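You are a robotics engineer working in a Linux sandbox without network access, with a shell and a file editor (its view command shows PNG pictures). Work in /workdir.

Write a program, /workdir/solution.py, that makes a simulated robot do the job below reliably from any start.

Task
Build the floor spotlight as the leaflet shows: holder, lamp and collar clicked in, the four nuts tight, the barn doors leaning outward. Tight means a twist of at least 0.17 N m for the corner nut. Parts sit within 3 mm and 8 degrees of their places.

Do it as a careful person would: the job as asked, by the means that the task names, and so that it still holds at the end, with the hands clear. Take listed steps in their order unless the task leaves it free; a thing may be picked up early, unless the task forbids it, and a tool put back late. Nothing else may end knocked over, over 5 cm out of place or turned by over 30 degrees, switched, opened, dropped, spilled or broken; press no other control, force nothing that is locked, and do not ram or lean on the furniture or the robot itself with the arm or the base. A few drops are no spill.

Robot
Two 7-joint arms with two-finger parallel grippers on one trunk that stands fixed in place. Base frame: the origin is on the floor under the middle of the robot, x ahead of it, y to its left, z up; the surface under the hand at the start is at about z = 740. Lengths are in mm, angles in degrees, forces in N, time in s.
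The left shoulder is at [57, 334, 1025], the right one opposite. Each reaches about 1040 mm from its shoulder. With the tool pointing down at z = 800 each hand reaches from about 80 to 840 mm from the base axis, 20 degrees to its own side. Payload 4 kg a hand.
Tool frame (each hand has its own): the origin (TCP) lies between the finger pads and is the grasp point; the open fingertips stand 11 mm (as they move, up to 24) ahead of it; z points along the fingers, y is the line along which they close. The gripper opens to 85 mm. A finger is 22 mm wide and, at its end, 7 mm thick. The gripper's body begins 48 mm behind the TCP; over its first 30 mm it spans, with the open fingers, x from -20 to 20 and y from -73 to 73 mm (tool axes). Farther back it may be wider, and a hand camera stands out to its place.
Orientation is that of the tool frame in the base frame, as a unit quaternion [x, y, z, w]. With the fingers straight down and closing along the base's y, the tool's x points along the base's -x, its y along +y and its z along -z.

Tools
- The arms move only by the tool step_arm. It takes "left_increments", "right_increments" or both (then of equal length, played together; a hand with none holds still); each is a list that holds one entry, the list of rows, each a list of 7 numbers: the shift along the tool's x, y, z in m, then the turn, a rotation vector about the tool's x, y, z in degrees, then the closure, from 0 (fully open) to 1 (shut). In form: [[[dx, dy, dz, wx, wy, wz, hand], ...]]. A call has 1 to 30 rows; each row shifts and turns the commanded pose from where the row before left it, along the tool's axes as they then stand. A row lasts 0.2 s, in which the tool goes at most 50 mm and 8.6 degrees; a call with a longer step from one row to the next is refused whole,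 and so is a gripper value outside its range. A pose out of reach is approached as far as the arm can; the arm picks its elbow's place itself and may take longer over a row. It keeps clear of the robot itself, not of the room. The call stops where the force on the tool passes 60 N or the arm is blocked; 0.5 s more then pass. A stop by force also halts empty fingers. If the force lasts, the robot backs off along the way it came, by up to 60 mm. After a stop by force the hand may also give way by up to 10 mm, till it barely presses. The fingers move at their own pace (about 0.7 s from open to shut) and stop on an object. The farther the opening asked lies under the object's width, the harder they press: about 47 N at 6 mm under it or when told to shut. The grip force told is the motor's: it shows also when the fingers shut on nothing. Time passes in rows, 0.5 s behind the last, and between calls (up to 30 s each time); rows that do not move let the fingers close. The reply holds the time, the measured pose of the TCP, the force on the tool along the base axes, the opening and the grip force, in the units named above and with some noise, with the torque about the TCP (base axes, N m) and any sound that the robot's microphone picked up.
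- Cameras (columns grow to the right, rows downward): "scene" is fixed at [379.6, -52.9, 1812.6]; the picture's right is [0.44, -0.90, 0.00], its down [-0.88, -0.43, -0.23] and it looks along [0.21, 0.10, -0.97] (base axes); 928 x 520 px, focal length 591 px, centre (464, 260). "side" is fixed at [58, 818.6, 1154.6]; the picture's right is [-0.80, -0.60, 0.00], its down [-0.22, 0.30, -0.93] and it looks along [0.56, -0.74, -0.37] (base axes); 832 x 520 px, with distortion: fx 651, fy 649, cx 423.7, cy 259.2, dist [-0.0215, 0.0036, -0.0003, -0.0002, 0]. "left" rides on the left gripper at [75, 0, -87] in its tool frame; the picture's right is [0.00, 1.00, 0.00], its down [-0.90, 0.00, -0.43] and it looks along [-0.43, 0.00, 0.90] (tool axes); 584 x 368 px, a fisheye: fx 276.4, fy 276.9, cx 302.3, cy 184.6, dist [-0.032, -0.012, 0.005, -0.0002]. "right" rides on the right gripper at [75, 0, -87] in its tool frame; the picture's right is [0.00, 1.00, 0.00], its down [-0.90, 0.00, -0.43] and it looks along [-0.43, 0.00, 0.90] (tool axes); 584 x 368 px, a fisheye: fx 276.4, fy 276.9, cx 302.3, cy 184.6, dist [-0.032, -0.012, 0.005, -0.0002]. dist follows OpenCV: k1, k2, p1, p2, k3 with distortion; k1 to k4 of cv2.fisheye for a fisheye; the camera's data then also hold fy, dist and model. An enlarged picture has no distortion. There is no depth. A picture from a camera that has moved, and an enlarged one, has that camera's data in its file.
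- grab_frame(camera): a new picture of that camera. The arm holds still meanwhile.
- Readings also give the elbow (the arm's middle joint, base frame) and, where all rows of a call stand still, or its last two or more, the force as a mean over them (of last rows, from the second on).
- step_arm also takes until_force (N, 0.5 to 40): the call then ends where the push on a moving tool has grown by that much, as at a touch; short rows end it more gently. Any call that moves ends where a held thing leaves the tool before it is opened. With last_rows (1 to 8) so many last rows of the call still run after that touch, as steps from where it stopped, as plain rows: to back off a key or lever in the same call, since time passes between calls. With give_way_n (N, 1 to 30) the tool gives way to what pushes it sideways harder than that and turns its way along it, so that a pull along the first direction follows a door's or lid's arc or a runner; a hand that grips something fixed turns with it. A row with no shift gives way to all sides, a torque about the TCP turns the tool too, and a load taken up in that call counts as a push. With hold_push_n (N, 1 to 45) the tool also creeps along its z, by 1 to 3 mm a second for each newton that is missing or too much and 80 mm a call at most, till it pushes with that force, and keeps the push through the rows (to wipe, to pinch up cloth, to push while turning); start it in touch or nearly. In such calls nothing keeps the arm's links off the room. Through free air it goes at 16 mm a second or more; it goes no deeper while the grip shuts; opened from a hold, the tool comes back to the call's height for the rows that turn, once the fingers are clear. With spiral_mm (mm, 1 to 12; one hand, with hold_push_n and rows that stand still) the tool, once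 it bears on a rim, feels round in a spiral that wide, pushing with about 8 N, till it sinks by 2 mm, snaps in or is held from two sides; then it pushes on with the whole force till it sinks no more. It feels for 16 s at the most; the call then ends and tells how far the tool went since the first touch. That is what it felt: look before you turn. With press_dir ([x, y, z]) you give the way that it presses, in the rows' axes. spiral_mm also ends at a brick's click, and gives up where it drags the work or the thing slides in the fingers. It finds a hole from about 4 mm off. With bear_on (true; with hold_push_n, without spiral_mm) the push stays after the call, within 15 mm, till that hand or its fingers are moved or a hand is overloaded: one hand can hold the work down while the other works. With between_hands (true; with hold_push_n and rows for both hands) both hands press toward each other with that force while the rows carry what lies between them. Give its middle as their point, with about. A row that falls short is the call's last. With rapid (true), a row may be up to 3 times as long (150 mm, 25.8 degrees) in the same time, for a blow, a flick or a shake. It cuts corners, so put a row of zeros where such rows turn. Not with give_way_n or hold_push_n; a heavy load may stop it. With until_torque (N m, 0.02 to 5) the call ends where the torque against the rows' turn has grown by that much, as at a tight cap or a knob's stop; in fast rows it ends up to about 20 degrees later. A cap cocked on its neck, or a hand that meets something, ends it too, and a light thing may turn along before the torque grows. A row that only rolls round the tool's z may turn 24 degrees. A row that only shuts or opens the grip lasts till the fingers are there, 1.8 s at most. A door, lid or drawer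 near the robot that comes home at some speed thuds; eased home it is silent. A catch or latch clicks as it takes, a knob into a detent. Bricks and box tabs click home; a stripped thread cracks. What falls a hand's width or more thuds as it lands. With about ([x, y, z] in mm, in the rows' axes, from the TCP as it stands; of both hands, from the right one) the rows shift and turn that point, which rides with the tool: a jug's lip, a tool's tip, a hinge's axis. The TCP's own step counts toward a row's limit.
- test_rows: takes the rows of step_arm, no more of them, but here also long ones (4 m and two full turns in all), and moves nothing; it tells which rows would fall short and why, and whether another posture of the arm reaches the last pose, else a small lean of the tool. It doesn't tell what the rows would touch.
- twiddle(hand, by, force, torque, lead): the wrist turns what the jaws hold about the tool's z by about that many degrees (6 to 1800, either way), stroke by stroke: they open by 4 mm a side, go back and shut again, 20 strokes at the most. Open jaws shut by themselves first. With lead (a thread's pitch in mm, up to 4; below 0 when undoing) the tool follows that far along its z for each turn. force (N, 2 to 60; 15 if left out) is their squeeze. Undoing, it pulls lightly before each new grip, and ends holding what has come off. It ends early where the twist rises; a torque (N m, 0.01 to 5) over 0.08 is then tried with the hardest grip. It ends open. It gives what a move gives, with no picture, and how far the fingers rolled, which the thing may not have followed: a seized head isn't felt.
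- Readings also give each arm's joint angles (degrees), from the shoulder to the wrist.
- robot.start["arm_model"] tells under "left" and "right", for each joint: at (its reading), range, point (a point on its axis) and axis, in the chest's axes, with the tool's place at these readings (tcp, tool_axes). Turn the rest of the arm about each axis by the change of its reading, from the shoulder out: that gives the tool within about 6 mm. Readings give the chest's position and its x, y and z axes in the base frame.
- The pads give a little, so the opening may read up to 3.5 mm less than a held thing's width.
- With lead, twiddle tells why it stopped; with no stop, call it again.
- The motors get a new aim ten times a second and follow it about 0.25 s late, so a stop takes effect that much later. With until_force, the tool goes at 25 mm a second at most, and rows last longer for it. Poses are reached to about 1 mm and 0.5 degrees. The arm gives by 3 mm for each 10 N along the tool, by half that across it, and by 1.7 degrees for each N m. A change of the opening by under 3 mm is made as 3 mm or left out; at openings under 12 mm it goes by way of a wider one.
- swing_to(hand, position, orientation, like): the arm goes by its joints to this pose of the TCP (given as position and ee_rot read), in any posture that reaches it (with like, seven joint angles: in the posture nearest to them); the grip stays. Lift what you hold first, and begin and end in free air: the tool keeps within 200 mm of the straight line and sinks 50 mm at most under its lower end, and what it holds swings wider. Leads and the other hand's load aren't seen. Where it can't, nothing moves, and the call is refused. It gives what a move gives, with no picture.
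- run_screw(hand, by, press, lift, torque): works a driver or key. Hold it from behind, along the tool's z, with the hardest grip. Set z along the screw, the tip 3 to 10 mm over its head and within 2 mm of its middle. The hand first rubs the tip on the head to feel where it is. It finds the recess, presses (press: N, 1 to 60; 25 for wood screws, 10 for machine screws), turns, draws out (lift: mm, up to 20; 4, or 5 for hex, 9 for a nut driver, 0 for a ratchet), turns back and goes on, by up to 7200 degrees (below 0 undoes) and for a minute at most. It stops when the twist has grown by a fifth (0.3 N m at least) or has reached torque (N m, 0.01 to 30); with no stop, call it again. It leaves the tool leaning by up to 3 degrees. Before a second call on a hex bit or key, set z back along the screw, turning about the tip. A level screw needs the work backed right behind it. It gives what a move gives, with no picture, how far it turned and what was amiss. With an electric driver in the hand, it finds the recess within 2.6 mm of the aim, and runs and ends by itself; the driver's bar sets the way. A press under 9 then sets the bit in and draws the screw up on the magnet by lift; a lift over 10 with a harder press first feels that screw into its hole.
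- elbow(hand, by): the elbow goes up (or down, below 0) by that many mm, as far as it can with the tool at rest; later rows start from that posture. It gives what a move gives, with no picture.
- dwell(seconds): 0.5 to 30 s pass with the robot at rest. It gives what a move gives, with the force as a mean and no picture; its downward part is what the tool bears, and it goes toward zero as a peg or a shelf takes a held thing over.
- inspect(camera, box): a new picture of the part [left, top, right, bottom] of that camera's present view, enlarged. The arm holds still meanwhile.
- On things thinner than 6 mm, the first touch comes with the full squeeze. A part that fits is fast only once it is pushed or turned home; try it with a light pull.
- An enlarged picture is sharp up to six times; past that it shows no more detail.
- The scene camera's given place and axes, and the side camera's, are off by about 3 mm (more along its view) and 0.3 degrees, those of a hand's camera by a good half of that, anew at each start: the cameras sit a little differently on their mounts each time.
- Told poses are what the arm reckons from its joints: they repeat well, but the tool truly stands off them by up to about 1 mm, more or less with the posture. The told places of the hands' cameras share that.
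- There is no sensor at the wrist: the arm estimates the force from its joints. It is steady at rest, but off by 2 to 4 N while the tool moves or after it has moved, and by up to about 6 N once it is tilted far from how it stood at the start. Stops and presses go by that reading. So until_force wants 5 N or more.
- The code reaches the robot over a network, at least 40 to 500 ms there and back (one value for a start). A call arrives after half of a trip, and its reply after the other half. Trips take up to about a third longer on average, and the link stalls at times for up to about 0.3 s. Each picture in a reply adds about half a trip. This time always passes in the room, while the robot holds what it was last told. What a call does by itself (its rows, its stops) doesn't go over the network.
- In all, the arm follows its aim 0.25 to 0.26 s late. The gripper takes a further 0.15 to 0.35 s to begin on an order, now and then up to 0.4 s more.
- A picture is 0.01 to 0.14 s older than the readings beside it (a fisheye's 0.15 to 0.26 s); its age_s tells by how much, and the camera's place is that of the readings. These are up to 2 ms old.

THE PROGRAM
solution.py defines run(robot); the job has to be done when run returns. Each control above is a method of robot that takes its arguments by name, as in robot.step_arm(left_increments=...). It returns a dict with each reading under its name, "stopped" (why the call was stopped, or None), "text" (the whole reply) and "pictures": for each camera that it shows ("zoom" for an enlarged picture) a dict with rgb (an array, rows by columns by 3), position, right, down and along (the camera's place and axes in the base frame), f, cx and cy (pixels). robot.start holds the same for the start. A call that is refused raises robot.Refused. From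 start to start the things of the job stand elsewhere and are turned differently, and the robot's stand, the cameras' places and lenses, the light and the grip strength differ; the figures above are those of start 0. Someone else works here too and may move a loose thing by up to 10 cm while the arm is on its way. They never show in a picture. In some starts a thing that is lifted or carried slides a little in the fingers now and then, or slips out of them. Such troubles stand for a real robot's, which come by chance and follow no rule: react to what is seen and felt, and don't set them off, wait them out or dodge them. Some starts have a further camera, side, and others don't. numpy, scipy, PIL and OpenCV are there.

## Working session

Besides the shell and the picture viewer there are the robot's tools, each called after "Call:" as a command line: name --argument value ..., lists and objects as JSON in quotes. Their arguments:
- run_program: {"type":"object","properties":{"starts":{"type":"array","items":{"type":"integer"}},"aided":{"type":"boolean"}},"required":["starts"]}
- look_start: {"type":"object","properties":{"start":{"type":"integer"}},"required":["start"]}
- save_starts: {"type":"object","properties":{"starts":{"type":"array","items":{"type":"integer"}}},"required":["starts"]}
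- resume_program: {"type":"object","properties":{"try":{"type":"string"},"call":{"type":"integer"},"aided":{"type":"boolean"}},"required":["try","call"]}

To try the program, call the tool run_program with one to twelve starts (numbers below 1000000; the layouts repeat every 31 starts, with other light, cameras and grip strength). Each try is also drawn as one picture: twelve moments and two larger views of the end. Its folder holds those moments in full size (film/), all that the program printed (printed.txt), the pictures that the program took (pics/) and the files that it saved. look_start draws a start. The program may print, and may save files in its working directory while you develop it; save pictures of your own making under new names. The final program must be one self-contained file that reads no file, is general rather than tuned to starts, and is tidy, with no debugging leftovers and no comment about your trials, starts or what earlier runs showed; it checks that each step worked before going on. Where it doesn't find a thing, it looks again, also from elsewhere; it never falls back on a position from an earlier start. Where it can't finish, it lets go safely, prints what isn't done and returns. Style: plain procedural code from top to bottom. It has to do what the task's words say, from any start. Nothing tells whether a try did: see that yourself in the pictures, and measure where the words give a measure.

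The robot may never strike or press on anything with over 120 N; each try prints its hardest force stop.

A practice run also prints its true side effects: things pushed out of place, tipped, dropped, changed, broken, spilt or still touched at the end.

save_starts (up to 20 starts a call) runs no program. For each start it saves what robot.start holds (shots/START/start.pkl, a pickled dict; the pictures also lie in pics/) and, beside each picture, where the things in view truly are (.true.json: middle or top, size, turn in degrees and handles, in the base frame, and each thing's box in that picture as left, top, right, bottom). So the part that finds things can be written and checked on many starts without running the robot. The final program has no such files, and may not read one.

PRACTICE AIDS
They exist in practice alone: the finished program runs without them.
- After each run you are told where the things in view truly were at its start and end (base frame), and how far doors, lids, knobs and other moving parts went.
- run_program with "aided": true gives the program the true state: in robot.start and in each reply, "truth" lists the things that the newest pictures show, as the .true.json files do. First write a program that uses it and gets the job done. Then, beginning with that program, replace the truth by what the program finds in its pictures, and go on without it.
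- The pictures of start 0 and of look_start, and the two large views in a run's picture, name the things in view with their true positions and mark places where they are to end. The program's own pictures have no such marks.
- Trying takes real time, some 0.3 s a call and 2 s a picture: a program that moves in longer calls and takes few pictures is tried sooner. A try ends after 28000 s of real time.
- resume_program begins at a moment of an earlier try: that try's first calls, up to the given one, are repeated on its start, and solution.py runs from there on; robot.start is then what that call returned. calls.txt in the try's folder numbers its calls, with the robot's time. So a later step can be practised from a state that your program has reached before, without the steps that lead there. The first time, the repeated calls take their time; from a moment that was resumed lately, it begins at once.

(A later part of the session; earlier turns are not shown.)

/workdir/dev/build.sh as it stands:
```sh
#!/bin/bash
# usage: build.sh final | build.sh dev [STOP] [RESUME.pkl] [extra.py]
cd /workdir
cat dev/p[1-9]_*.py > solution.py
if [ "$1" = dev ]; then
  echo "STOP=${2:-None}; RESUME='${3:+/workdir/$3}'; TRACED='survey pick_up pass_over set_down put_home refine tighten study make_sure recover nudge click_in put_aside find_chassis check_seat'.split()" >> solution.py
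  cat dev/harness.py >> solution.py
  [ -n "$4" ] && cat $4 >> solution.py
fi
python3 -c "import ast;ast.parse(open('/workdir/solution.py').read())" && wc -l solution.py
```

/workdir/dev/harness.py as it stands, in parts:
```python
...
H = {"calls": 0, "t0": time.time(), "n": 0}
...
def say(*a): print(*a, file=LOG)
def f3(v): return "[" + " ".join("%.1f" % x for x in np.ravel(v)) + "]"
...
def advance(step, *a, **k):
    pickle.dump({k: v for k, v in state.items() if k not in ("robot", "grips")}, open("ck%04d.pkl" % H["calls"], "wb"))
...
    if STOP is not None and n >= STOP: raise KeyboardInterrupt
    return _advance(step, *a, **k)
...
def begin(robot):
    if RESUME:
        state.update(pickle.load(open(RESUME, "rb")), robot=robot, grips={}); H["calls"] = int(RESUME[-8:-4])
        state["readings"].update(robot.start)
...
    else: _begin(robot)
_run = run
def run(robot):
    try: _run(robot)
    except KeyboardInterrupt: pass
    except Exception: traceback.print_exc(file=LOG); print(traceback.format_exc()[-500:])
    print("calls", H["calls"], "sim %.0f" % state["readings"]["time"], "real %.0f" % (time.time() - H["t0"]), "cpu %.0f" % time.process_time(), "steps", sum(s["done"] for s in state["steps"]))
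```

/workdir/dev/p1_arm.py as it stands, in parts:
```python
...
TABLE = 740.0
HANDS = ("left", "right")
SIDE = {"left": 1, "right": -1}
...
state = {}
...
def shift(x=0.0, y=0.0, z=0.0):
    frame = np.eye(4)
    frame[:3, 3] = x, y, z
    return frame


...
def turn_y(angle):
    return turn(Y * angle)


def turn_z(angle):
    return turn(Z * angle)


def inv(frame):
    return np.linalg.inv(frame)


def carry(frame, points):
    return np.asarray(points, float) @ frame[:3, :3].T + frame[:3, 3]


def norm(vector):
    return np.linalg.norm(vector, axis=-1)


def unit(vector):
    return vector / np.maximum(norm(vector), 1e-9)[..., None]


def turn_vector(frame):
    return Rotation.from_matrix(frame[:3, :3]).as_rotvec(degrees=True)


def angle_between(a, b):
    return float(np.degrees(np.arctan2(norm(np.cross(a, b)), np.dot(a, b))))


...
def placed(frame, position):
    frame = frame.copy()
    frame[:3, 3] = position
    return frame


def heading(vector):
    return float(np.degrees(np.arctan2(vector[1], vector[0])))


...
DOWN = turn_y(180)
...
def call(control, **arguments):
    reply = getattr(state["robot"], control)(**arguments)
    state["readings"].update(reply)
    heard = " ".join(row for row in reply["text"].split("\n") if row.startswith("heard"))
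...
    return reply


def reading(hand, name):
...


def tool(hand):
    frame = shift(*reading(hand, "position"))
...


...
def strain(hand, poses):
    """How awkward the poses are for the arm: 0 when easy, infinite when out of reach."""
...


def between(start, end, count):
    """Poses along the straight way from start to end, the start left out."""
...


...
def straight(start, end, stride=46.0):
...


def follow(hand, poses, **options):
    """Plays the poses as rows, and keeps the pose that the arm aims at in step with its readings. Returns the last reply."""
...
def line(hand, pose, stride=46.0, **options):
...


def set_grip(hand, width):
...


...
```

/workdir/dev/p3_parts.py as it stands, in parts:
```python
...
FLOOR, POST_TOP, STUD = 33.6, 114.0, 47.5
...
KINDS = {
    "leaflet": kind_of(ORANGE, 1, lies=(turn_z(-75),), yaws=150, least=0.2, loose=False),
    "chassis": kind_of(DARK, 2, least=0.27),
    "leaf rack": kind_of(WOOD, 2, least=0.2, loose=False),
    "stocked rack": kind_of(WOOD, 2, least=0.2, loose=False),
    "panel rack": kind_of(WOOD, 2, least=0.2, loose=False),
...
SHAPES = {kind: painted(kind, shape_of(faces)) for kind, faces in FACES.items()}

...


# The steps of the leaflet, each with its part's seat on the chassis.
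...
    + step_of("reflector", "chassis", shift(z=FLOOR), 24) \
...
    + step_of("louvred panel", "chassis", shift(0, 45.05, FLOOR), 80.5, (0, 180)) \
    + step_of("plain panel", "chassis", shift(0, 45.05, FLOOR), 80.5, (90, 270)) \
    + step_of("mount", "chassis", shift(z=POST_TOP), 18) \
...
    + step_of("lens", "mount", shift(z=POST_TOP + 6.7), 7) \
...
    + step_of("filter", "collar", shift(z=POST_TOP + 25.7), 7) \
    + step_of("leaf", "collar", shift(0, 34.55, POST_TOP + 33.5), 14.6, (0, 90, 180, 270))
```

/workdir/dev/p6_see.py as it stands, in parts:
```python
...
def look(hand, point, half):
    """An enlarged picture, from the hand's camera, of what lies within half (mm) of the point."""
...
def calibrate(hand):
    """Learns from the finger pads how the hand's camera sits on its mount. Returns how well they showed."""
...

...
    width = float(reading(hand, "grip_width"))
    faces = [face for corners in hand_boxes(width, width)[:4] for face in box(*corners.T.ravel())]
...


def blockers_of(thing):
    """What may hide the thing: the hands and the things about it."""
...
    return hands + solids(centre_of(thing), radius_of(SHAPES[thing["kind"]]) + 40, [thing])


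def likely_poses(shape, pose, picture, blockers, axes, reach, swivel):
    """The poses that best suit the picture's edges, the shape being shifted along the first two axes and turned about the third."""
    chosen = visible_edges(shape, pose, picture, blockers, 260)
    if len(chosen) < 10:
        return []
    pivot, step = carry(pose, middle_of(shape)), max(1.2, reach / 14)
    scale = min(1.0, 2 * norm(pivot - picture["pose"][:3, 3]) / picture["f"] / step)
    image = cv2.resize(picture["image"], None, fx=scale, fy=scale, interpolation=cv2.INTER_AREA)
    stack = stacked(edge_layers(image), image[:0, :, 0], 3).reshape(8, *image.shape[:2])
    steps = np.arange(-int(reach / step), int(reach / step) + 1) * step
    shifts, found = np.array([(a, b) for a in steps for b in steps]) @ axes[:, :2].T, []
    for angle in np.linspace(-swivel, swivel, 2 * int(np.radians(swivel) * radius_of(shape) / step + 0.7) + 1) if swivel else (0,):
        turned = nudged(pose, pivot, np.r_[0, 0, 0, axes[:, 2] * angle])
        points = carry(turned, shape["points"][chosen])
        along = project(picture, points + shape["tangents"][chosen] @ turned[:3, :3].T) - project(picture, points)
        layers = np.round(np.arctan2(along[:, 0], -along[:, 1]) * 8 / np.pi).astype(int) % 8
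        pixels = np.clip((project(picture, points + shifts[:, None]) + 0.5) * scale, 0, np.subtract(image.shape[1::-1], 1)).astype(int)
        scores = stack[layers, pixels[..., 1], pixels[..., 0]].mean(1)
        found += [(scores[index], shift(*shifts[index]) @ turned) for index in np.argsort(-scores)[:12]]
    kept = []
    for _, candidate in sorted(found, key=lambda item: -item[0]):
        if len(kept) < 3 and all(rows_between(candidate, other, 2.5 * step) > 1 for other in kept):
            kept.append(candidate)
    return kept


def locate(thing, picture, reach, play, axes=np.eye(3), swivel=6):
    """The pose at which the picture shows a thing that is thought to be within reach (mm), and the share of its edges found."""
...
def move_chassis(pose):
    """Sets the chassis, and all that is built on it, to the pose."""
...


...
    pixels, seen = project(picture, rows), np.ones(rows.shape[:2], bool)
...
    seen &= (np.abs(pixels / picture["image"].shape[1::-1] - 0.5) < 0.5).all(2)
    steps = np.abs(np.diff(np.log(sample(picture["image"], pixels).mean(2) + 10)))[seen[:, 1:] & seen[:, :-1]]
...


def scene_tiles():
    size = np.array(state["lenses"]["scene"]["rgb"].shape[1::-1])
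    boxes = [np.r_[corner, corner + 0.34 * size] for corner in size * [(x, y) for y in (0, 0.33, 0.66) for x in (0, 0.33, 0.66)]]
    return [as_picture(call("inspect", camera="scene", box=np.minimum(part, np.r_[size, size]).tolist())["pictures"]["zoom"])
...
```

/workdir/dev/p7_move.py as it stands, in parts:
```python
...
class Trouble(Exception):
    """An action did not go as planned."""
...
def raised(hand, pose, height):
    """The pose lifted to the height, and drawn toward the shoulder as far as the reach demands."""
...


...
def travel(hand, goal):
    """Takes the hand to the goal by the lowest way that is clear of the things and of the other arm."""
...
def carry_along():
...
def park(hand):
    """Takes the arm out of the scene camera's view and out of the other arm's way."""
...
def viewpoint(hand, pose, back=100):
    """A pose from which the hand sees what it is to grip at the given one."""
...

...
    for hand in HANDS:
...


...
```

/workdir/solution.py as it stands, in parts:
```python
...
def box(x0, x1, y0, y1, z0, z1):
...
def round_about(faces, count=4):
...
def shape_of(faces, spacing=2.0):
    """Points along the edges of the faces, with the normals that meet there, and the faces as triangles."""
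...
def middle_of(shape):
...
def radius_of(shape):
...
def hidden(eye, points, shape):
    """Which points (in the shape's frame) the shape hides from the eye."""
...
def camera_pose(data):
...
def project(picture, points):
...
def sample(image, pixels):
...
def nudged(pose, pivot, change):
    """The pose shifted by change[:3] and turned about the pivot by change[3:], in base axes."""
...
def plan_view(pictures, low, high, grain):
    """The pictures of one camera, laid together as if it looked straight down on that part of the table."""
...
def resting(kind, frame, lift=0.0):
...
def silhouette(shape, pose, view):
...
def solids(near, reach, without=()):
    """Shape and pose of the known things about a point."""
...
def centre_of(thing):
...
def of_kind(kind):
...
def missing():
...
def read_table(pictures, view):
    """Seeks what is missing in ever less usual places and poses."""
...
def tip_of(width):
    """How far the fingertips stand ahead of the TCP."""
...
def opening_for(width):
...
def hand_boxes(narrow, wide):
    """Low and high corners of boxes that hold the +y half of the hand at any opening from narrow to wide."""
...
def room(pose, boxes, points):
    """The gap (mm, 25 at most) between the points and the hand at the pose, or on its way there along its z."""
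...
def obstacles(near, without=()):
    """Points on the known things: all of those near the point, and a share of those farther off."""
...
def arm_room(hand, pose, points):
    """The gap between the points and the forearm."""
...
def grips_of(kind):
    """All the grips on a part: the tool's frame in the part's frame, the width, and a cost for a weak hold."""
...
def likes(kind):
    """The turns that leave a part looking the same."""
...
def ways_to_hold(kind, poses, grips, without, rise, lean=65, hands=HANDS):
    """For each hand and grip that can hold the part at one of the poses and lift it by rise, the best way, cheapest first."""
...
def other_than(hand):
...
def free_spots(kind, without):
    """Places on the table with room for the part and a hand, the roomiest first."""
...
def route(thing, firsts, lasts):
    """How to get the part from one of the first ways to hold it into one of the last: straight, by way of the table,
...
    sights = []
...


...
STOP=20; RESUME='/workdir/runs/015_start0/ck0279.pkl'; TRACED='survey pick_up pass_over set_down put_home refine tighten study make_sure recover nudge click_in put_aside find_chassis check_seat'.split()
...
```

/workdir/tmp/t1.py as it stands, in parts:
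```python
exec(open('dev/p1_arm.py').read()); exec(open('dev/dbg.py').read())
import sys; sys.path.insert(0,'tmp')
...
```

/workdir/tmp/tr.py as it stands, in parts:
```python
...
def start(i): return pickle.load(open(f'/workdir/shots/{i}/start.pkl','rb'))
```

```bash
cd /workdir
python3 - <<'EOF'
import re
def sub(f,a,b):
    s=open(f).read(); assert a in s,(f,a); open(f,'w').write(s.replace(a,b))
sub('dev/p1_arm.py','''    state["readings"].update(reply)
    return reply''','''    state["readings"].update(reply)
    heard = " ".join(row for row in reply["text"].split("\\n") if row.startswith("heard"))
    state["clicks"] += heard.count("snap") - heard.count("pop")
    return reply''')
s=open('dev/p3_parts.py').read()
a=s.index('\ndef step_of'); 
s=s[:a]+'''def step_of(kind, host, seat, entry, yaws=(0,), proud=0.0, push=None):
    """host: the part that guides this one; entry: how far above its seat it first meets the host; proud: how far above
    it the part stays till it is pushed or screwed home; push: the height and the opening of the fingers that click it in."""
    return [{"kind": kind, "host": host, "seat": turn_z(yaw) @ seat, "entry": entry, "proud": proud, "push": push} for yaw in yaws]


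# The steps of the leaflet, each with its part's seat on the chassis.
STEPS = step_of("holder", "chassis", shift(z=FLOOR), 6, proud=2.4, push=(24, 0)) \\
    + step_of("reflector", "chassis", shift(z=FLOOR), 24) \\
    + step_of("lamp", "holder", shift(z=FLOOR + 13.5), 10.5, proud=2.4, push=(43, 0)) \\
    + step_of("ring", "reflector", shift(z=FLOOR + 24.5), 5.5) \\
    + step_of("louvred panel", "chassis", shift(0, 45.05, FLOOR), 80.5, (0, 180)) \\
    + step_of("plain panel", "chassis", shift(0, 45.05, FLOOR), 80.5, (90, 270)) \\
    + step_of("mount", "chassis", shift(z=POST_TOP), 18) \\
    + step_of("nut", "chassis", shift(STUD, STUD, POST_TOP + 7.8), 10.2, (0, 90, 180, 270), proud=6.3) \\
    + step_of("lens", "mount", shift(z=POST_TOP + 6.7), 7) \\
    + step_of("collar", "mount", shift(z=POST_TOP + 7.8), 6, proud=2.4, push=(24.6, 56)) \\
    + step_of("filter", "collar", shift(z=POST_TOP + 25.7), 7) \\
    + step_of("leaf", "collar", shift(0, 34.55, POST_TOP + 33.5), 14.6, (0, 90, 180, 270))
'''
open('dev/p3_parts.py','w').write(s)
s=open('dev/p6_see.py').read()
a=s.index('def blockers_of'); b=s.index('def likely_poses')
s=s[:a]+'''def hand_solid(hand):
    width = float(reading(hand, "grip_width"))
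    faces = [face for corners in hand_boxes(width, width)[:4] for face in box(*corners.T.ravel())]
    return shape_of(round_about(faces, 2), 50), tool(hand)


def blockers_of(thing):
    """What may hide the thing: the hands and the things about it."""
    hands = [hand_solid(hand) for hand in HANDS if norm(tool(hand)[:3, 3] - centre_of(thing)) < 300]
    return hands + solids(centre_of(thing), radius_of(SHAPES[thing["kind"]]) + 40, [thing])


'''+s[b:]
a=s.index('def label_shows'); b=s.index('def scene_tiles')
s=s[:a]+'''def lettering(picture, pose):
    """Above 0 if the picture shows letters on the front of a chassis at that pose, below 0 if it shows none."""
    rows = carry(pose, [[(x, -y, 8.2) for x in range(-24, 25)] for y in (59.5, 61, 62.5)])
    pixels, seen = project(picture, rows), np.ones(rows.shape[:2], bool)
    for shape, other in solids(pose[:3, 3], 100):
        seen &= ~hidden(carry(inv(other), picture["pose"][:3, 3]), carry(inv(other), rows.reshape(-1, 3)), shape).reshape(seen.shape)
    seen &= (np.abs(pixels / picture["image"].shape[1::-1] - 0.5) < 0.5).all(2)
    steps = np.abs(np.diff(np.log(sample(picture["image"], pixels).mean(2) + 10)))[seen[:, 1:] & seen[:, :-1]]
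    return np.median(steps) - 0.03 if len(steps) > 60 else 0.0


'''+s[b:]
s=s.replace('''call("inspect", camera="scene", box=np.minimum(box, np.r_[size, size]).tolist())["pictures"]["zoom"],
                       state["correction"]["scene"]) for box in boxes]''','''call("inspect", camera="scene", box=np.minimum(part, np.r_[size, size]).tolist())["pictures"]["zoom"])
            for part in boxes]''')
open('dev/p6_see.py','w').write(s)
s=open('dev/p7_move.py').read()
s+='''

def vantage(point, distance):
    """The hand and the pose from which the point is best seen from above."""
    points, options = obstacles(point), []
    for hand in HANDS:
        bearing = heading(point - state["shoulder"][hand])
        for lean in range(0, 61, 10):
            for spin in (0, 45, -45):
                pose = shift(*point) @ turn_z(bearing) @ turn_y(-lean) @ turn_z(180 + spin) @ DOWN @ shift(z=-distance)
                crowded = room(pose, hand_boxes(0, 85), points) < 20 or arm_room(hand, pose, points) < 10
                options.append((strain(hand, pose) + lean / 20 + abs(spin) / 200 + 99 * crowded, hand, pose))
    return min(options, key=lambda option: option[0])[1:]


def relieve(hand):
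    """Raises the hand till it no longer presses down."""
    for _ in range(4):
        if reading(hand, "ft_force")[2] > 4:
            line(hand, shift(z=0.6 * reading(hand, "ft_force")[2]) @ state["aim"][hand])
'''
open('dev/p7_move.py','w').write(s)
EOF
cat > dev/p8_job.py <<'EOF'


# ---------------------------------------------------------------- knowing where things are

def loose(kind):
    return [thing for thing in of_kind(kind) if "seat" not in thing]


def forget(thing):
    state["things"] = [other for other in state["things"] if other is not thing]
    state["last seen"] = np.append(centre_of(thing)[:2], TABLE)


def survey():
    """Seeks what is missing in the scene camera's pictures."""
    for hand in HANDS:
        park(hand)
    pictures, known = scene_tiles(), len(state["things"])
    read_table(pictures, plan_view(pictures, (-50, -750), (1100, 1150), 1.5))
    for thing in state["things"][known:]:
        thing["survey"] = state["readings"]["time"]
    return pictures


def study(point, half):
    """Seeks what is missing within half (mm) of the point, with a hand's camera."""
    hand, pose = vantage(point, 1.8 * half)
    park(other_than(hand))
    set_grip(hand, 85)
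    travel(hand, pose)
    picture, known = look(hand, point, half), len(state["things"])
    view = plan_view([picture], point[:2] - half, point[:2] + half, 1.0)
    view["image"][silhouette(*hand_solid(hand), view)] = 0
    read_table([picture], view)
    for thing in state["things"][known:]:
        thing["unsure"] = False


def make_sure(thing):
    """Finds a doubtful thing anew from nearby, or notes that it is none."""
    count, place = len(of_kind(thing["kind"])), centre_of(thing)
    forget(thing)
    study(np.append(place[:2], TABLE + 10), 100)
    if len(of_kind(thing["kind"])) < count:
        state["refuted"].append((thing["kind"], thing["pose"][:3, 3]))


def seek():
    """Looks for missing parts: where one was last seen, then from above, then all over the table from nearby."""
    if missing() and "last seen" in state:
        study(state.pop("last seen"), 150)
    if missing():
        survey()
    low, high = state["table"].min(0), state["table"].max(0)
    spots = [(x, y) for x in np.arange(low[0] + 130, high[0], 200) for y in np.arange(low[1] + 130, high[1], 200)]
    for spot in sorted(spots, key=lambda spot: norm(np.subtract(spot, state["chassis"]["pose"][:2, 3]))):
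        if missing() and cv2.pointPolygonTest(state["table"], spot, True) > -30:
            study(np.append(spot, TABLE), 150)
    if missing():
        state["refuted"] = []


def find_chassis():
    """Finds the chassis, and its front by the label. What is built on it goes along."""
    if "chassis" in state:
        move_chassis(shift(x=5000) @ state["chassis"]["pose"])
        state["things"] = [thing for thing in state["things"] if thing is not state["chassis"]]
    for _ in range(3):
        pictures = survey()
        for chassis in of_kind("chassis"):
            chassis["pose"] = max((chassis["pose"] @ like for like in likes("chassis")),
                                  key=lambda pose: sum(lettering(picture, pose) for picture in pictures))
            if "chassis" in state:
                move_chassis(chassis["pose"])
            chassis["seat"], state["chassis"] = np.eye(4), chassis
            return
    raise Trouble("the chassis is not to be seen")


def enough(score):
    """Whether so many of a thing's edges show that it is there. Less will do each time a step has gone wrong."""
    return score > 0.38 * 0.9 ** state["troubles"]


def settle(thing, pose):
    """Sets a thing to its pose as seen from nearby. The scene camera's error, thus known, is taken off what it saw with it."""
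    survey_time, error = thing.pop("survey", None), pose[:3, 3] - thing["pose"][:3, 3]
    for other in state["things"]:
        if other.get("survey", -1) == survey_time and angle_between(pose[2, :3], thing["pose"][2, :3]) < 1:
            other["pose"] = shift(*error[:2]) @ other["pose"]
    thing["pose"] = pose


def refine(hand, thing):
    """Looks at a thing and its neighbours from where the hand is, and corrects their poses."""
    half = radius_of(SHAPES[thing["kind"]]) + 45
    picture = look(hand, centre_of(thing), half)
    near = [other for other in state["things"] if "survey" in other and "seat" not in other and other["kind"] != "leaflet"
            and norm(centre_of(other) - centre_of(thing)) < half + radius_of(SHAPES[other["kind"]]) / 2 and other is not thing]
    for other in near + [thing]:
        upright = min(angle_between(other["pose"][2, :3], lie[2, :3]) for lie in KINDS[other["kind"]]["lies"]) < 3
        tilt = 0.3 if upright and other["kind"] != "mount" else 4
        pose, score = locate(other, picture, 14, (2, 2, 1 if tilt < 1 else 2, tilt, tilt, 3))
        if other is thing and not enough(score):
            forget(thing)
            raise Trouble("the %s is not where it was" % thing["kind"])
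        if other is thing:
            settle(thing, pose)
        elif score > 0.45:
            other["pose"] = pose
            del other["survey"]


def refine_assembly(hand, host):
    """Looks at the chassis from where the hand is, and corrects its pose and that of the part that guides the next."""
    chassis = state["chassis"]
    picture = look(hand, carry(chassis["pose"], Z * 80), 105)
    pose, score = locate(chassis, picture, 14, (2, 2, 0.7, 0.15, 0.15, 2), swivel=3)
    if not enough(score):
        find_chassis()
        raise Trouble("the chassis is not where it was")
    move_chassis(pose)
    chassis.pop("survey", None)
    if host != "chassis":
        part = of_kind(host)[0]
        part["pose"] = locate(part, picture, 0, (0.7, 0.7, 0.3, 0.2, 0.2, 1))[0]


def seat_of(step):
    host = of_kind(step["host"])[0]
    return host["pose"] @ inv(host["seat"]) @ step["seat"]


# ---------------------------------------------------------------- taking and passing on

def slide_axes(hand):
    """The ways in which a part can slide in the fingers, and the axis about which it can turn there."""
    return tool(hand)[:3, (2, 0, 1)]


def gripped(hand, grip):
    return max(0.9, grip["width"] - 5) < reading(hand, "grip_width") < grip["width"] + 3


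def check_hold():
    """Makes sure that the part is still in the hand, and measures how it sits there."""
    hold = state["hold"]
    hand, thing = hold["hand"], hold["thing"]
    carry_along()
    if not gripped(hand, hold["grip"]):
        raise Trouble("the %s has slipped" % thing["kind"])
    picture = look(hand, centre_of(thing), radius_of(SHAPES[thing["kind"]]) + 12)
    edge_on = hold["grip"]["width"] < 3.5 and "panel" in thing["kind"]
    play = (1, 0.4, 0.25, 0.7, 0.7, 0.3) if edge_on else (1, 1, 0.25, 0.7, 0.7, 3)
    pose, score = locate(thing, picture, 5, play, slide_axes(hand), 0 if edge_on else 9)
    if score < 0.5:
        wider = locate(thing, picture, 15, (2, 2, 0.25, 0.7, 0.7, 5), slide_axes(hand), 30)
        pose = wider[0] if wider[1] > score + 0.15 else pose
    thing["pose"] = pose
    hold["grip"] = {**hold["grip"], "frame": inv(pose) @ tool(hand)}


def close_on(hand, thing, grip):
    """Goes in from a little way off and grips the thing."""
    goal = thing["pose"] @ grip["frame"]
    line(hand, goal, 5, until_force=8)
    if norm(tool(hand)[:3, 3] - goal[:3, 3]) < 3:
        set_grip(hand, 0)
        if gripped(hand, grip):
            frame = inv(thing["pose"]) @ tool(hand)
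            frame = frame @ shift(y=carry(inv(frame), grip["frame"][:3, 3])[1])
            return {"hand": hand, "thing": thing, "grip": {**grip, "frame": frame}, "origin": thing["pose"]}
    open_and_leave(hand, grip)
    thing["views"] = []
    raise Trouble("the %s could not be gripped" % thing["kind"])


def open_and_leave(hand, grip, back=35):
    set_grip(hand, opening_for(grip["width"]))
    line(hand, state["aim"][hand] @ shift(z=-back), 12)


def lift_for(thing):
    """How far a part has to rise to be free of what holds it."""
    place = carry(inv(state["chassis"]["pose"]) @ thing["pose"], SHAPES[thing["kind"]]["points"])
    return max(40, 140 - place[:, 2].min()) if np.abs(place[:, :2].mean(0)).max() < 56 else 40


def pick_up(thing, way):
    hand, grip, thing["pose"] = way["hand"], way["grip"], way["pose"]
    set_grip(hand, opening_for(grip["width"]))
    travel(hand, thing["pose"] @ grip["frame"] @ shift(z=-30))
    picture = look(hand, centre_of(thing), radius_of(SHAPES[thing["kind"]]) + 15)
    pose, score = locate(thing, picture, 3, (0.7, 0.7, 0.4, 0.4, 0.4, 1), swivel=0)
    if not enough(score + 0.05):
        forget(thing)
        raise Trouble("the %s is not where it was" % thing["kind"])
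    thing["pose"], lift = pose, lift_for(thing)
    line(hand, pose @ grip["frame"] @ shift(z=-24))
    state["hold"] = close_on(hand, thing, grip)
    line(hand, shift(z=lift) @ state["aim"][hand], 10)
    check_hold()


def pass_over(plan):
    hold, grip = state["hold"], plan["taken"]
    giver, taker, thing = hold["hand"], other_than(hold["hand"]), hold["thing"]
    travel(giver, plan["meeting"] @ hold["grip"]["frame"])
    check_hold()
    set_grip(taker, 60)
    travel(taker, thing["pose"] @ grip["frame"] @ shift(z=-80))
    picture = look(taker, centre_of(thing), radius_of(SHAPES[thing["kind"]]) + 15)
    thing["pose"] = locate(thing, picture, 5, (1.5, 1.5, 1.5, 1, 1, 3), slide_axes(giver))[0]
    set_grip(taker, opening_for(grip["width"]))
    line(taker, thing["pose"] @ grip["frame"] @ shift(z=-28), 20)
    state["hold"] = {**close_on(taker, thing, grip), "origin": hold["origin"]}
    open_and_leave(giver, hold["grip"], 80)
    park(giver)
    check_hold()


def set_down(way):
    hold = state["hold"]
    hand, thing = hold["hand"], hold["thing"]
    travel(hand, shift(z=40) @ way["pose"] @ hold["grip"]["frame"])
    line(hand, shift(z=-2.5) @ way["pose"] @ hold["grip"]["frame"], 5, until_force=6)
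    thing.update(pose=way["pose"], views=[])
    state["hold"] = None
    open_and_leave(hand, hold["grip"])


def put_aside():
    """Sets the part in the hand down: where it was taken from, else on a free place."""
    hold = state["hold"]
    thing, kind = hold["thing"], hold["thing"]["kind"]
    spots = [spot for spot, _ in free_spots(kind, [thing])[:200:5]]
    options = [[shift(*spot) @ resting(kind, turn_z(yaw) @ placed(lie, (0, 0, 0))) for lie in lies for yaw in range(0, 360, 30)]
               for lies in (KINDS[kind]["lies"], [thing["pose"]]) for spot in spots]
    for poses in [[hold["origin"]]] + options:
        for way in ways_to_hold(kind, poses, [hold["grip"]], [thing], 40, 90, [hold["hand"]]):
            return set_down(way)
    line(hold["hand"], shift(z=TABLE - tool(hold["hand"])[2, 3]) @ state["aim"][hold["hand"]], 5, until_force=6)
    carry_along()
    state["hold"] = None
    open_and_leave(hold["hand"], hold["grip"])


# ---------------------------------------------------------------- seating a part

def rise_for(step):
    """How far above its seat a part is clear of all that is built."""
    return max(step["entry"] + 12, 145 - step["seat"][2, 3])


def ways_to_seat(step, grips, without, hands=HANDS):
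    poses = [shift(z=step["proud"]) @ seat_of(step) @ like for like in likes(step["kind"])]
    return ways_to_hold(step["kind"], poses, grips, without, rise_for(step) - step["proud"], 65, hands)


def push(hand, poses, force, **options):
    return follow(hand, poses, hold_push_n=force, press_dir=(-tool(hand)[2, :3]).tolist(), **options)


def put_home(step, way):
    """Lowers the part in the hand into its seat, feeling for the way in if it must, and lets go."""
    hold = state["hold"]
    hand, thing, like = hold["hand"], hold["thing"], inv(shift(z=step["proud"]) @ seat_of(step)) @ way["pose"]
    hover = shift(z=rise_for(step)) @ seat_of(step) @ like @ hold["grip"]["frame"]
    aside = raised(hand, shift(*unit(hover[:3, 0] * (1, 1, 0)) * -65) @ hover, 0) if step["kind"] in ("mount", "collar") else None
    travel(hand, hover if aside is None else aside)
    refine_assembly(hand, step["host"])
    check_hold()
    seat = seat_of(step) @ like
    goal = shift(z=step["proud"]) @ seat @ hold["grip"]["frame"]
    if not ways_to_hold(step["kind"], [shift(z=step["proud"]) @ seat], [hold["grip"]], [thing], 0, 70, [hand]):
        raise Trouble("the %s sits badly in the hand" % step["kind"])
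    depth = step["entry"] - step["proud"]
    hover = shift(z=rise_for(step) - step["proud"]) @ goal
    line(hand, hover)
    for above in (9, 5, 2.5):
        line(hand, shift(z=depth + above) @ goal, 15)
    line(hand, shift(z=-4) @ goal, 4, until_force=8)
    if gripped(hand, hold["grip"]) and tool(hand)[2, 3] - goal[2, 3] > 1.5:
        push(hand, [state["aim"][hand]] * 8, 12, spiral_mm=2.5)
        relieve(hand)
    carry_along()
    short = tool(hand)[2, 3] - goal[2, 3]
    if gripped(hand, hold["grip"]) and short > max(2.5, depth / 2):
        line(hand, shift(z=hover[2, 3] - tool(hand)[2, 3]) @ state["aim"][hand], 10)
        raise Trouble("the %s will not go in" % step["kind"])
    state["hold"] = None
    open_and_leave(hand, hold["grip"])
    check_seat(hand, step, thing, like, short < 2)


def check_seat(hand, step, thing, like, felt_home):
    """Looks whether the part lies in its seat. If so, it is from now on one with the chassis."""
    seat, middle = seat_of(step) @ like, middle_of(SHAPES[step["kind"]])
    picture = look(hand, centre_of(thing), radius_of(SHAPES[step["kind"]]) + 15)
    sights = [locate({**thing, "pose": thing["pose"]}, picture, 0, (1, 1, 1.5, 1.5, 1.5, 1.5), without=thing)
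              for thing["pose"] in (thing["pose"], shift(z=step["proud"]) @ seat)]
    thing["pose"], score = max(sights, key=lambda sight: sight[1])
    off = carry(thing["pose"], middle) - carry(seat, middle)
    looks_home = norm(off[:2]) < 2.5 and -2.5 < off[2] < step["proud"] + 2.2 and angle_between(thing["pose"][:3, 2], seat[:3, 2]) < 6.5
    if not (looks_home if enough(score) else felt_home and "panel" in step["kind"]):
        thing["views"] = []
        raise Trouble("the %s is not in its seat" % step["kind"])
    thing.update(pose=thing["pose"] if step["kind"] == "leaf" else seat, seat=step["seat"] @ like)
    step["part"] = thing


def click_in(step):
    """Pushes the seated part straight down with the fingertips, ever harder, till it clicks."""
    part, (top, width) = step["part"], step["push"]
    grips = [{"frame": shift(z=top + step["proud"]) @ DOWN @ turn_y(lean) @ shift(z=-tip_of(width)), "width": width, "cost": abs(lean) / 3}
             for lean in (0, 3, -3, 6, -6, 10, -10)]
    ways = ways_to_hold(step["kind"], [part["pose"] @ like for like in likes(step["kind"])], grips, [part], 20)
    if not ways:
        raise Trouble("the %s cannot be pushed" % step["kind"])
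    way = min(ways, key=lambda way: way["cost"] + way["grip"]["cost"] + norm(centre_of(part) - state["shoulder"][way["hand"]]) / 25)
    hand, frame = way["hand"], inv(part["pose"]) @ way["pose"] @ way["grip"]["frame"]
    park(other_than(hand))
    set_grip(hand, width)
    travel(hand, shift(z=20) @ part["pose"] @ frame)
    refine_assembly(hand, step["kind"])
    goal = part["pose"] @ frame
    for above in (12, 7, 4):
        line(hand, shift(z=above) @ goal)
    line(hand, shift(z=-8) @ goal, 3, until_force=6)
    lean = np.zeros(3)
    for force in np.repeat((12, 18, 24, 30, 35, 40, 45), 2):
        drift = (goal - tool(hand))[:3, 3] * (1, 1, 0)
        lean += drift
        if push(hand, between(state["aim"][hand], shift(*drift) @ state["aim"][hand], 6), float(force))["stopped"]:
            lean[:] = 0
            break
        if state["clicks"] >= step["clicks"]:
            break
    line(hand, shift(*(Z * 0.75 * reading(hand, "ft_force")[2] - lean)) @ state["aim"][hand], 6)
    relieve(hand)
    line(hand, shift(z=25) @ state["aim"][hand], 10)
    if state["clicks"] < step["clicks"]:
        raise Trouble("the %s has not clicked" % step["kind"])


def stroke_for(nut, leans=(0, 10, -10, 20, -20, 30, -30)):
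    """The hand that can best turn the nut clockwise, and its poses on the way, relative to the nut."""
    points, boxes, best = obstacles(centre_of(nut), [nut]), hand_boxes(22.4, 29), (np.inf, None, None)
    for lean in leans:
        frames = np.array([turn_z(-yaw) @ shift(z=6.5) @ DOWN @ turn_y(lean) @ shift(z=-tip_of(22.4)) for yaw in range(0, 360, 8)])
        tools = nut["pose"] @ frames
        clear = np.array([room(pose, boxes, points) > 0.5 for pose in tools])
        for hand in HANDS:
            runs = ndimage.label(np.tile(clear & (strain(hand, shift(z=8) @ tools) < 1.2), 2))[0]
            run = np.flatnonzero(runs == np.bincount(runs, minlength=2)[1:].argmax() + 1)[:37] % len(frames)
            cost = 30 / max(len(run), 1) + abs(lean) / 20 + norm(centre_of(nut) - state["shoulder"][hand]) / 1000
            if len(run) > 6 and cost < best[0]:
                best = cost, hand, frames[run][::1 if lean else 3]
    return best[1:]


def tighten(step):
    pass


# ---------------------------------------------------------------- the job

def plan_for(step):
    """The best part for the step, and the way to get it to its seat."""
    kind, hold, best = step["kind"], state["hold"], ({"cost": np.inf}, None)
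    direct = ways_to_seat(step, [hold["grip"]], [hold["thing"]], [hold["hand"]]) if hold else []
    if direct:
        return {"cost": 0, "last": direct[0]}, hold["thing"]
    for thing in [hold["thing"]] if hold else loose(kind):
        if hold:
            firsts = [{"hand": hold["hand"], "grip": hold["grip"], "cost": 0, "index": -1}]
        else:
            firsts = ways_to_hold(kind, [thing["pose"] @ like for like in likes(kind)], grips_of(kind), [thing], lift_for(thing))
        plan = route(thing, firsts, ways_to_seat(step, grips_of(kind), [thing]))
        plan["cost"] -= 3 * bool(thing.get("views"))
        if plan["cost"] < best[0]["cost"]:
            best = plan, thing
    return best


def fetch(step):
    """Does the next action that brings a part nearer to the step's seat."""
    for thing in loose(step["kind"]):
        if thing.get("unsure") and not state["hold"]:
            make_sure(thing)
    plan, thing = plan_for(step)
    if thing is None:
        if state["hold"]:
            put_aside()
        raise Trouble("there is no way to take a %s to its seat" % step["kind"])
    if not state["hold"]:
        way, views = plan["first"], thing.setdefault("views", [])
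        hand, goal = way["hand"], way["pose"] @ way["grip"]["frame"]
        park(other_than(hand))
        if len(views) > 2 or any(hand == other and norm(turn_vector(inv(view) @ goal)) < 35 for other, view in views):
            pick_up(thing, way)
        else:
            set_grip(hand, 70)
            travel(hand, viewpoint(hand, goal))
            refine(hand, thing)
            views.append((hand, goal))
    elif "last" in plan:
        park(other_than(state["hold"]["hand"]))
        put_home(step, plan["last"])
    elif "down" in plan:
        set_down(plan["down"])
    else:
        pass_over(plan)


def recover():
    """Eases the hands after trouble, and finds again what has gone astray."""
    for hand in HANDS:
        relieve(hand)
    hold = state["hold"]
    if hold and not gripped(hold["hand"], hold["grip"]):
        carry_along()
        if reading(hold["hand"], "grip_width") > 0.9:
            put_aside()
        state["hold"] = None
        forget(hold["thing"])
    if not state["hold"]:
        seek()


def advance(step):
    """Does the next action that the step calls for."""
    if "part" not in step:
        fetch(step)
    elif state["clicks"] < step["clicks"]:
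        click_in(step)
    else:
        if step["kind"] == "nut":
            tighten(step)
        step["done"] = True


def begin(robot):
    pictures = robot.start["pictures"]
    state.update(robot=robot, readings=dict(robot.start), things=[], refuted=[], grips={}, hold=None, clicks=0, troubles=0,
                 correction=dict.fromkeys(HANDS, np.eye(4)), closure=dict.fromkeys(HANDS, 0.0))
    state["steps"] = [{**step, "clicks": sum(bool(other["push"]) for other in STEPS[:index + 1]) * bool(step["push"]), "done": False}
                      for index, step in enumerate(STEPS)]
    state["shoulder"] = {hand: np.array(robot.start["chest position"]) + (60, 330 * SIDE[hand], 0) for hand in HANDS}
    state["aim"] = {hand: tool(hand) for hand in HANDS}
    state["lenses"] = {"scene": pictures["scene"], **{hand: {**pictures[hand], "mount": inv(tool(hand)) @ camera_pose(pictures[hand])} for hand in HANDS}}
    state["meeting spots"] = [np.array([x, y, 980.0]) for x in (430, 520) for y in (-80, 80)]
    for hand in HANDS:
        calibrate(hand)
    find_chassis()
    seek()


def build():
    """Takes the steps in their order, each till it is done or has gone wrong too often."""
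    for step in state["steps"]:
        state["troubles"], troubled = 0, False
        for _ in range(40):
            try:
                if troubled:
                    recover()
                troubled = False
                if not step["done"]:
                    advance(step)
            except (Trouble, state["robot"].Refused) as trouble:
                print("%s: %s" % (step["kind"], trouble))
                state["troubles"], troubled = state["troubles"] + 1, True
                if state["troubles"] > 8:
                    break
        if not step["done"]:
            return


def run(robot):
    try:
        begin(robot)
        build()
        if state["hold"]:
            put_aside()
        for hand in HANDS:
            park(hand)
    except (Trouble, robot.Refused) as trouble:
        print(trouble)
    left = [step["kind"] for step in state["steps"] if not step["done"]]
    print("Not done: " + ", ".join(left) if left else "The spotlight is built.")
EOF
python3 - <<'EOF'
def sub(f,a,b):
    s=open(f).read(); assert a in s,(f,a); open(f,'w').write(s.replace(a,b))
sub('/workdir/dev/p8_job.py','''    sights = [locate({**thing, "pose": thing["pose"]}, picture, 0, (1, 1, 1.5, 1.5, 1.5, 1.5), without=thing)
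              for thing["pose"] in (thing["pose"], shift(z=step["proud"]) @ seat)]
''','''    sights = []
    for thing["pose"] in (thing["pose"], shift(z=step["proud"]) @ seat):
        sights.append(locate(thing, picture, 0, (1, 1, 1.5, 1.5, 1.5, 1.5)))
''')
h='/workdir/dev/harness.py'
sub(h,'say("STEP", step["number"], step["kind"], "#%d" % H["calls"])','n = [s is step for s in state["steps"]].index(True); say("STEP", n, step["kind"], "#%d" % H["calls"])')
sub(h,'step["number"] >= STOP','n >= STOP')
sub(h,'''        for number, step in enumerate(STEPS): step["number"] = number
''','''        if "steps" not in state:
            state.update(clicks=2, troubles=0, steps=[{**step, "clicks": sum(bool(o["push"]) for o in STEPS[:i + 1]) * bool(step["push"]), "done": i < 9} for i, step in enumerate(STEPS)])
        for mine, step in zip(state["steps"], STEPS): mine.update(step)
''')
sub(h,'sum("step" in t for t in state["things"])','sum(s["done"] for s in state["steps"])')
sub(h,'"click|thud|crack|ound"','"heard"')
sub('/workdir/dev/build.sh','survey pick_up pass_over set_down put_home refine tighten drag_chassis study verify recover nudge','survey pick_up pass_over set_down put_home refine tighten study make_sure recover nudge click_in put_aside find_chassis check_seat')
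EOF
cat > tmp/x_nut.py <<'EOF'
def tq(hand): return f3(reading(hand,'torque')*100)+' F'+f3(reading(hand,'ft_force'))
def tighten(step):
    n=[s is step for s in state["steps"]].index(True)-9
    nut=step['part']; hand,frames=stroke_for(nut,(20,-20) if n in (1,2) else (0,)); d=8 if n in (1,2) else 24
    say('STROKE',hand,len(frames),(len(frames)-1)*d)
    park(other_than(hand)); set_grip(hand,29)
    travel(hand,shift(z=6)@nut['pose']@frames[0]@shift(z=-25)); refine_assembly(hand,'chassis')
    poses=list(nut['pose']@frames)
    line(hand,poses[0]@shift(z=-20)); line(hand,poses[0],4,until_force=6)
    total=0; span=(len(frames)-1)*d
    while total<3000:
        if n<2 and total>=1950 or n==3 and total>=2000: break
        set_grip(hand,0); a=tq(hand); k=len(poses) if n==2 else min(len(poses),(2000-total)//d+2)
        r=follow(hand,poses[:k],until_torque=0.2); call('dwell',seconds=.5); b=tq(hand)
        at=int(np.argmin([norm(turn_vector(inv(p)@tool(hand))) for p in poses])); total+=at*d
        set_grip(hand,29); say('  stroke total',total,'shut',a,'end',b,'open',tq(hand),'t',state['readings']['time'])
        follow(hand,poses[at::-1])
    if n==3:
        for k in range(2): r=call("twiddle", hand=hand, by=720, force=15, torque=0.25, lead=1)
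        state['aim'][hand]=tool(hand); state['closure'][hand]=1-reading(hand,'grip_width')/85
    while n<2 and total<2700:
        set_grip(hand,0); say('  shut',tq(hand))
        for k in range(0,span,24):
            c=centre_of(nut); follow(hand,[nudged(poses[0],c,np.r_[0,0,0,0,0,-(k+j)]) for j in (8,16,24,24,24)][:5 if k+24<=span else 1]); total+=24
            say('   slow',total,tq(hand))
        set_grip(hand,29); say('  open',tq(hand)); follow(hand,[state['aim'][hand]]+poses[::-1][1:] if n==0 else straight(state['aim'][hand],poses[-1])+poses[::-1])
    line(hand,state['aim'][hand]@shift(z=-30),12)
    pic=look(hand,centre_of(nut),30); locate(nut,pic,0,(.3,.3,3,1,1,1))
EOF
dev/build.sh dev 20 runs/015_start0/ck0279.pkl tmp/x_nut.py; python3 -m pyflakes solution.py 2>/dev/null | head
```

```text
1902 solution.py
```

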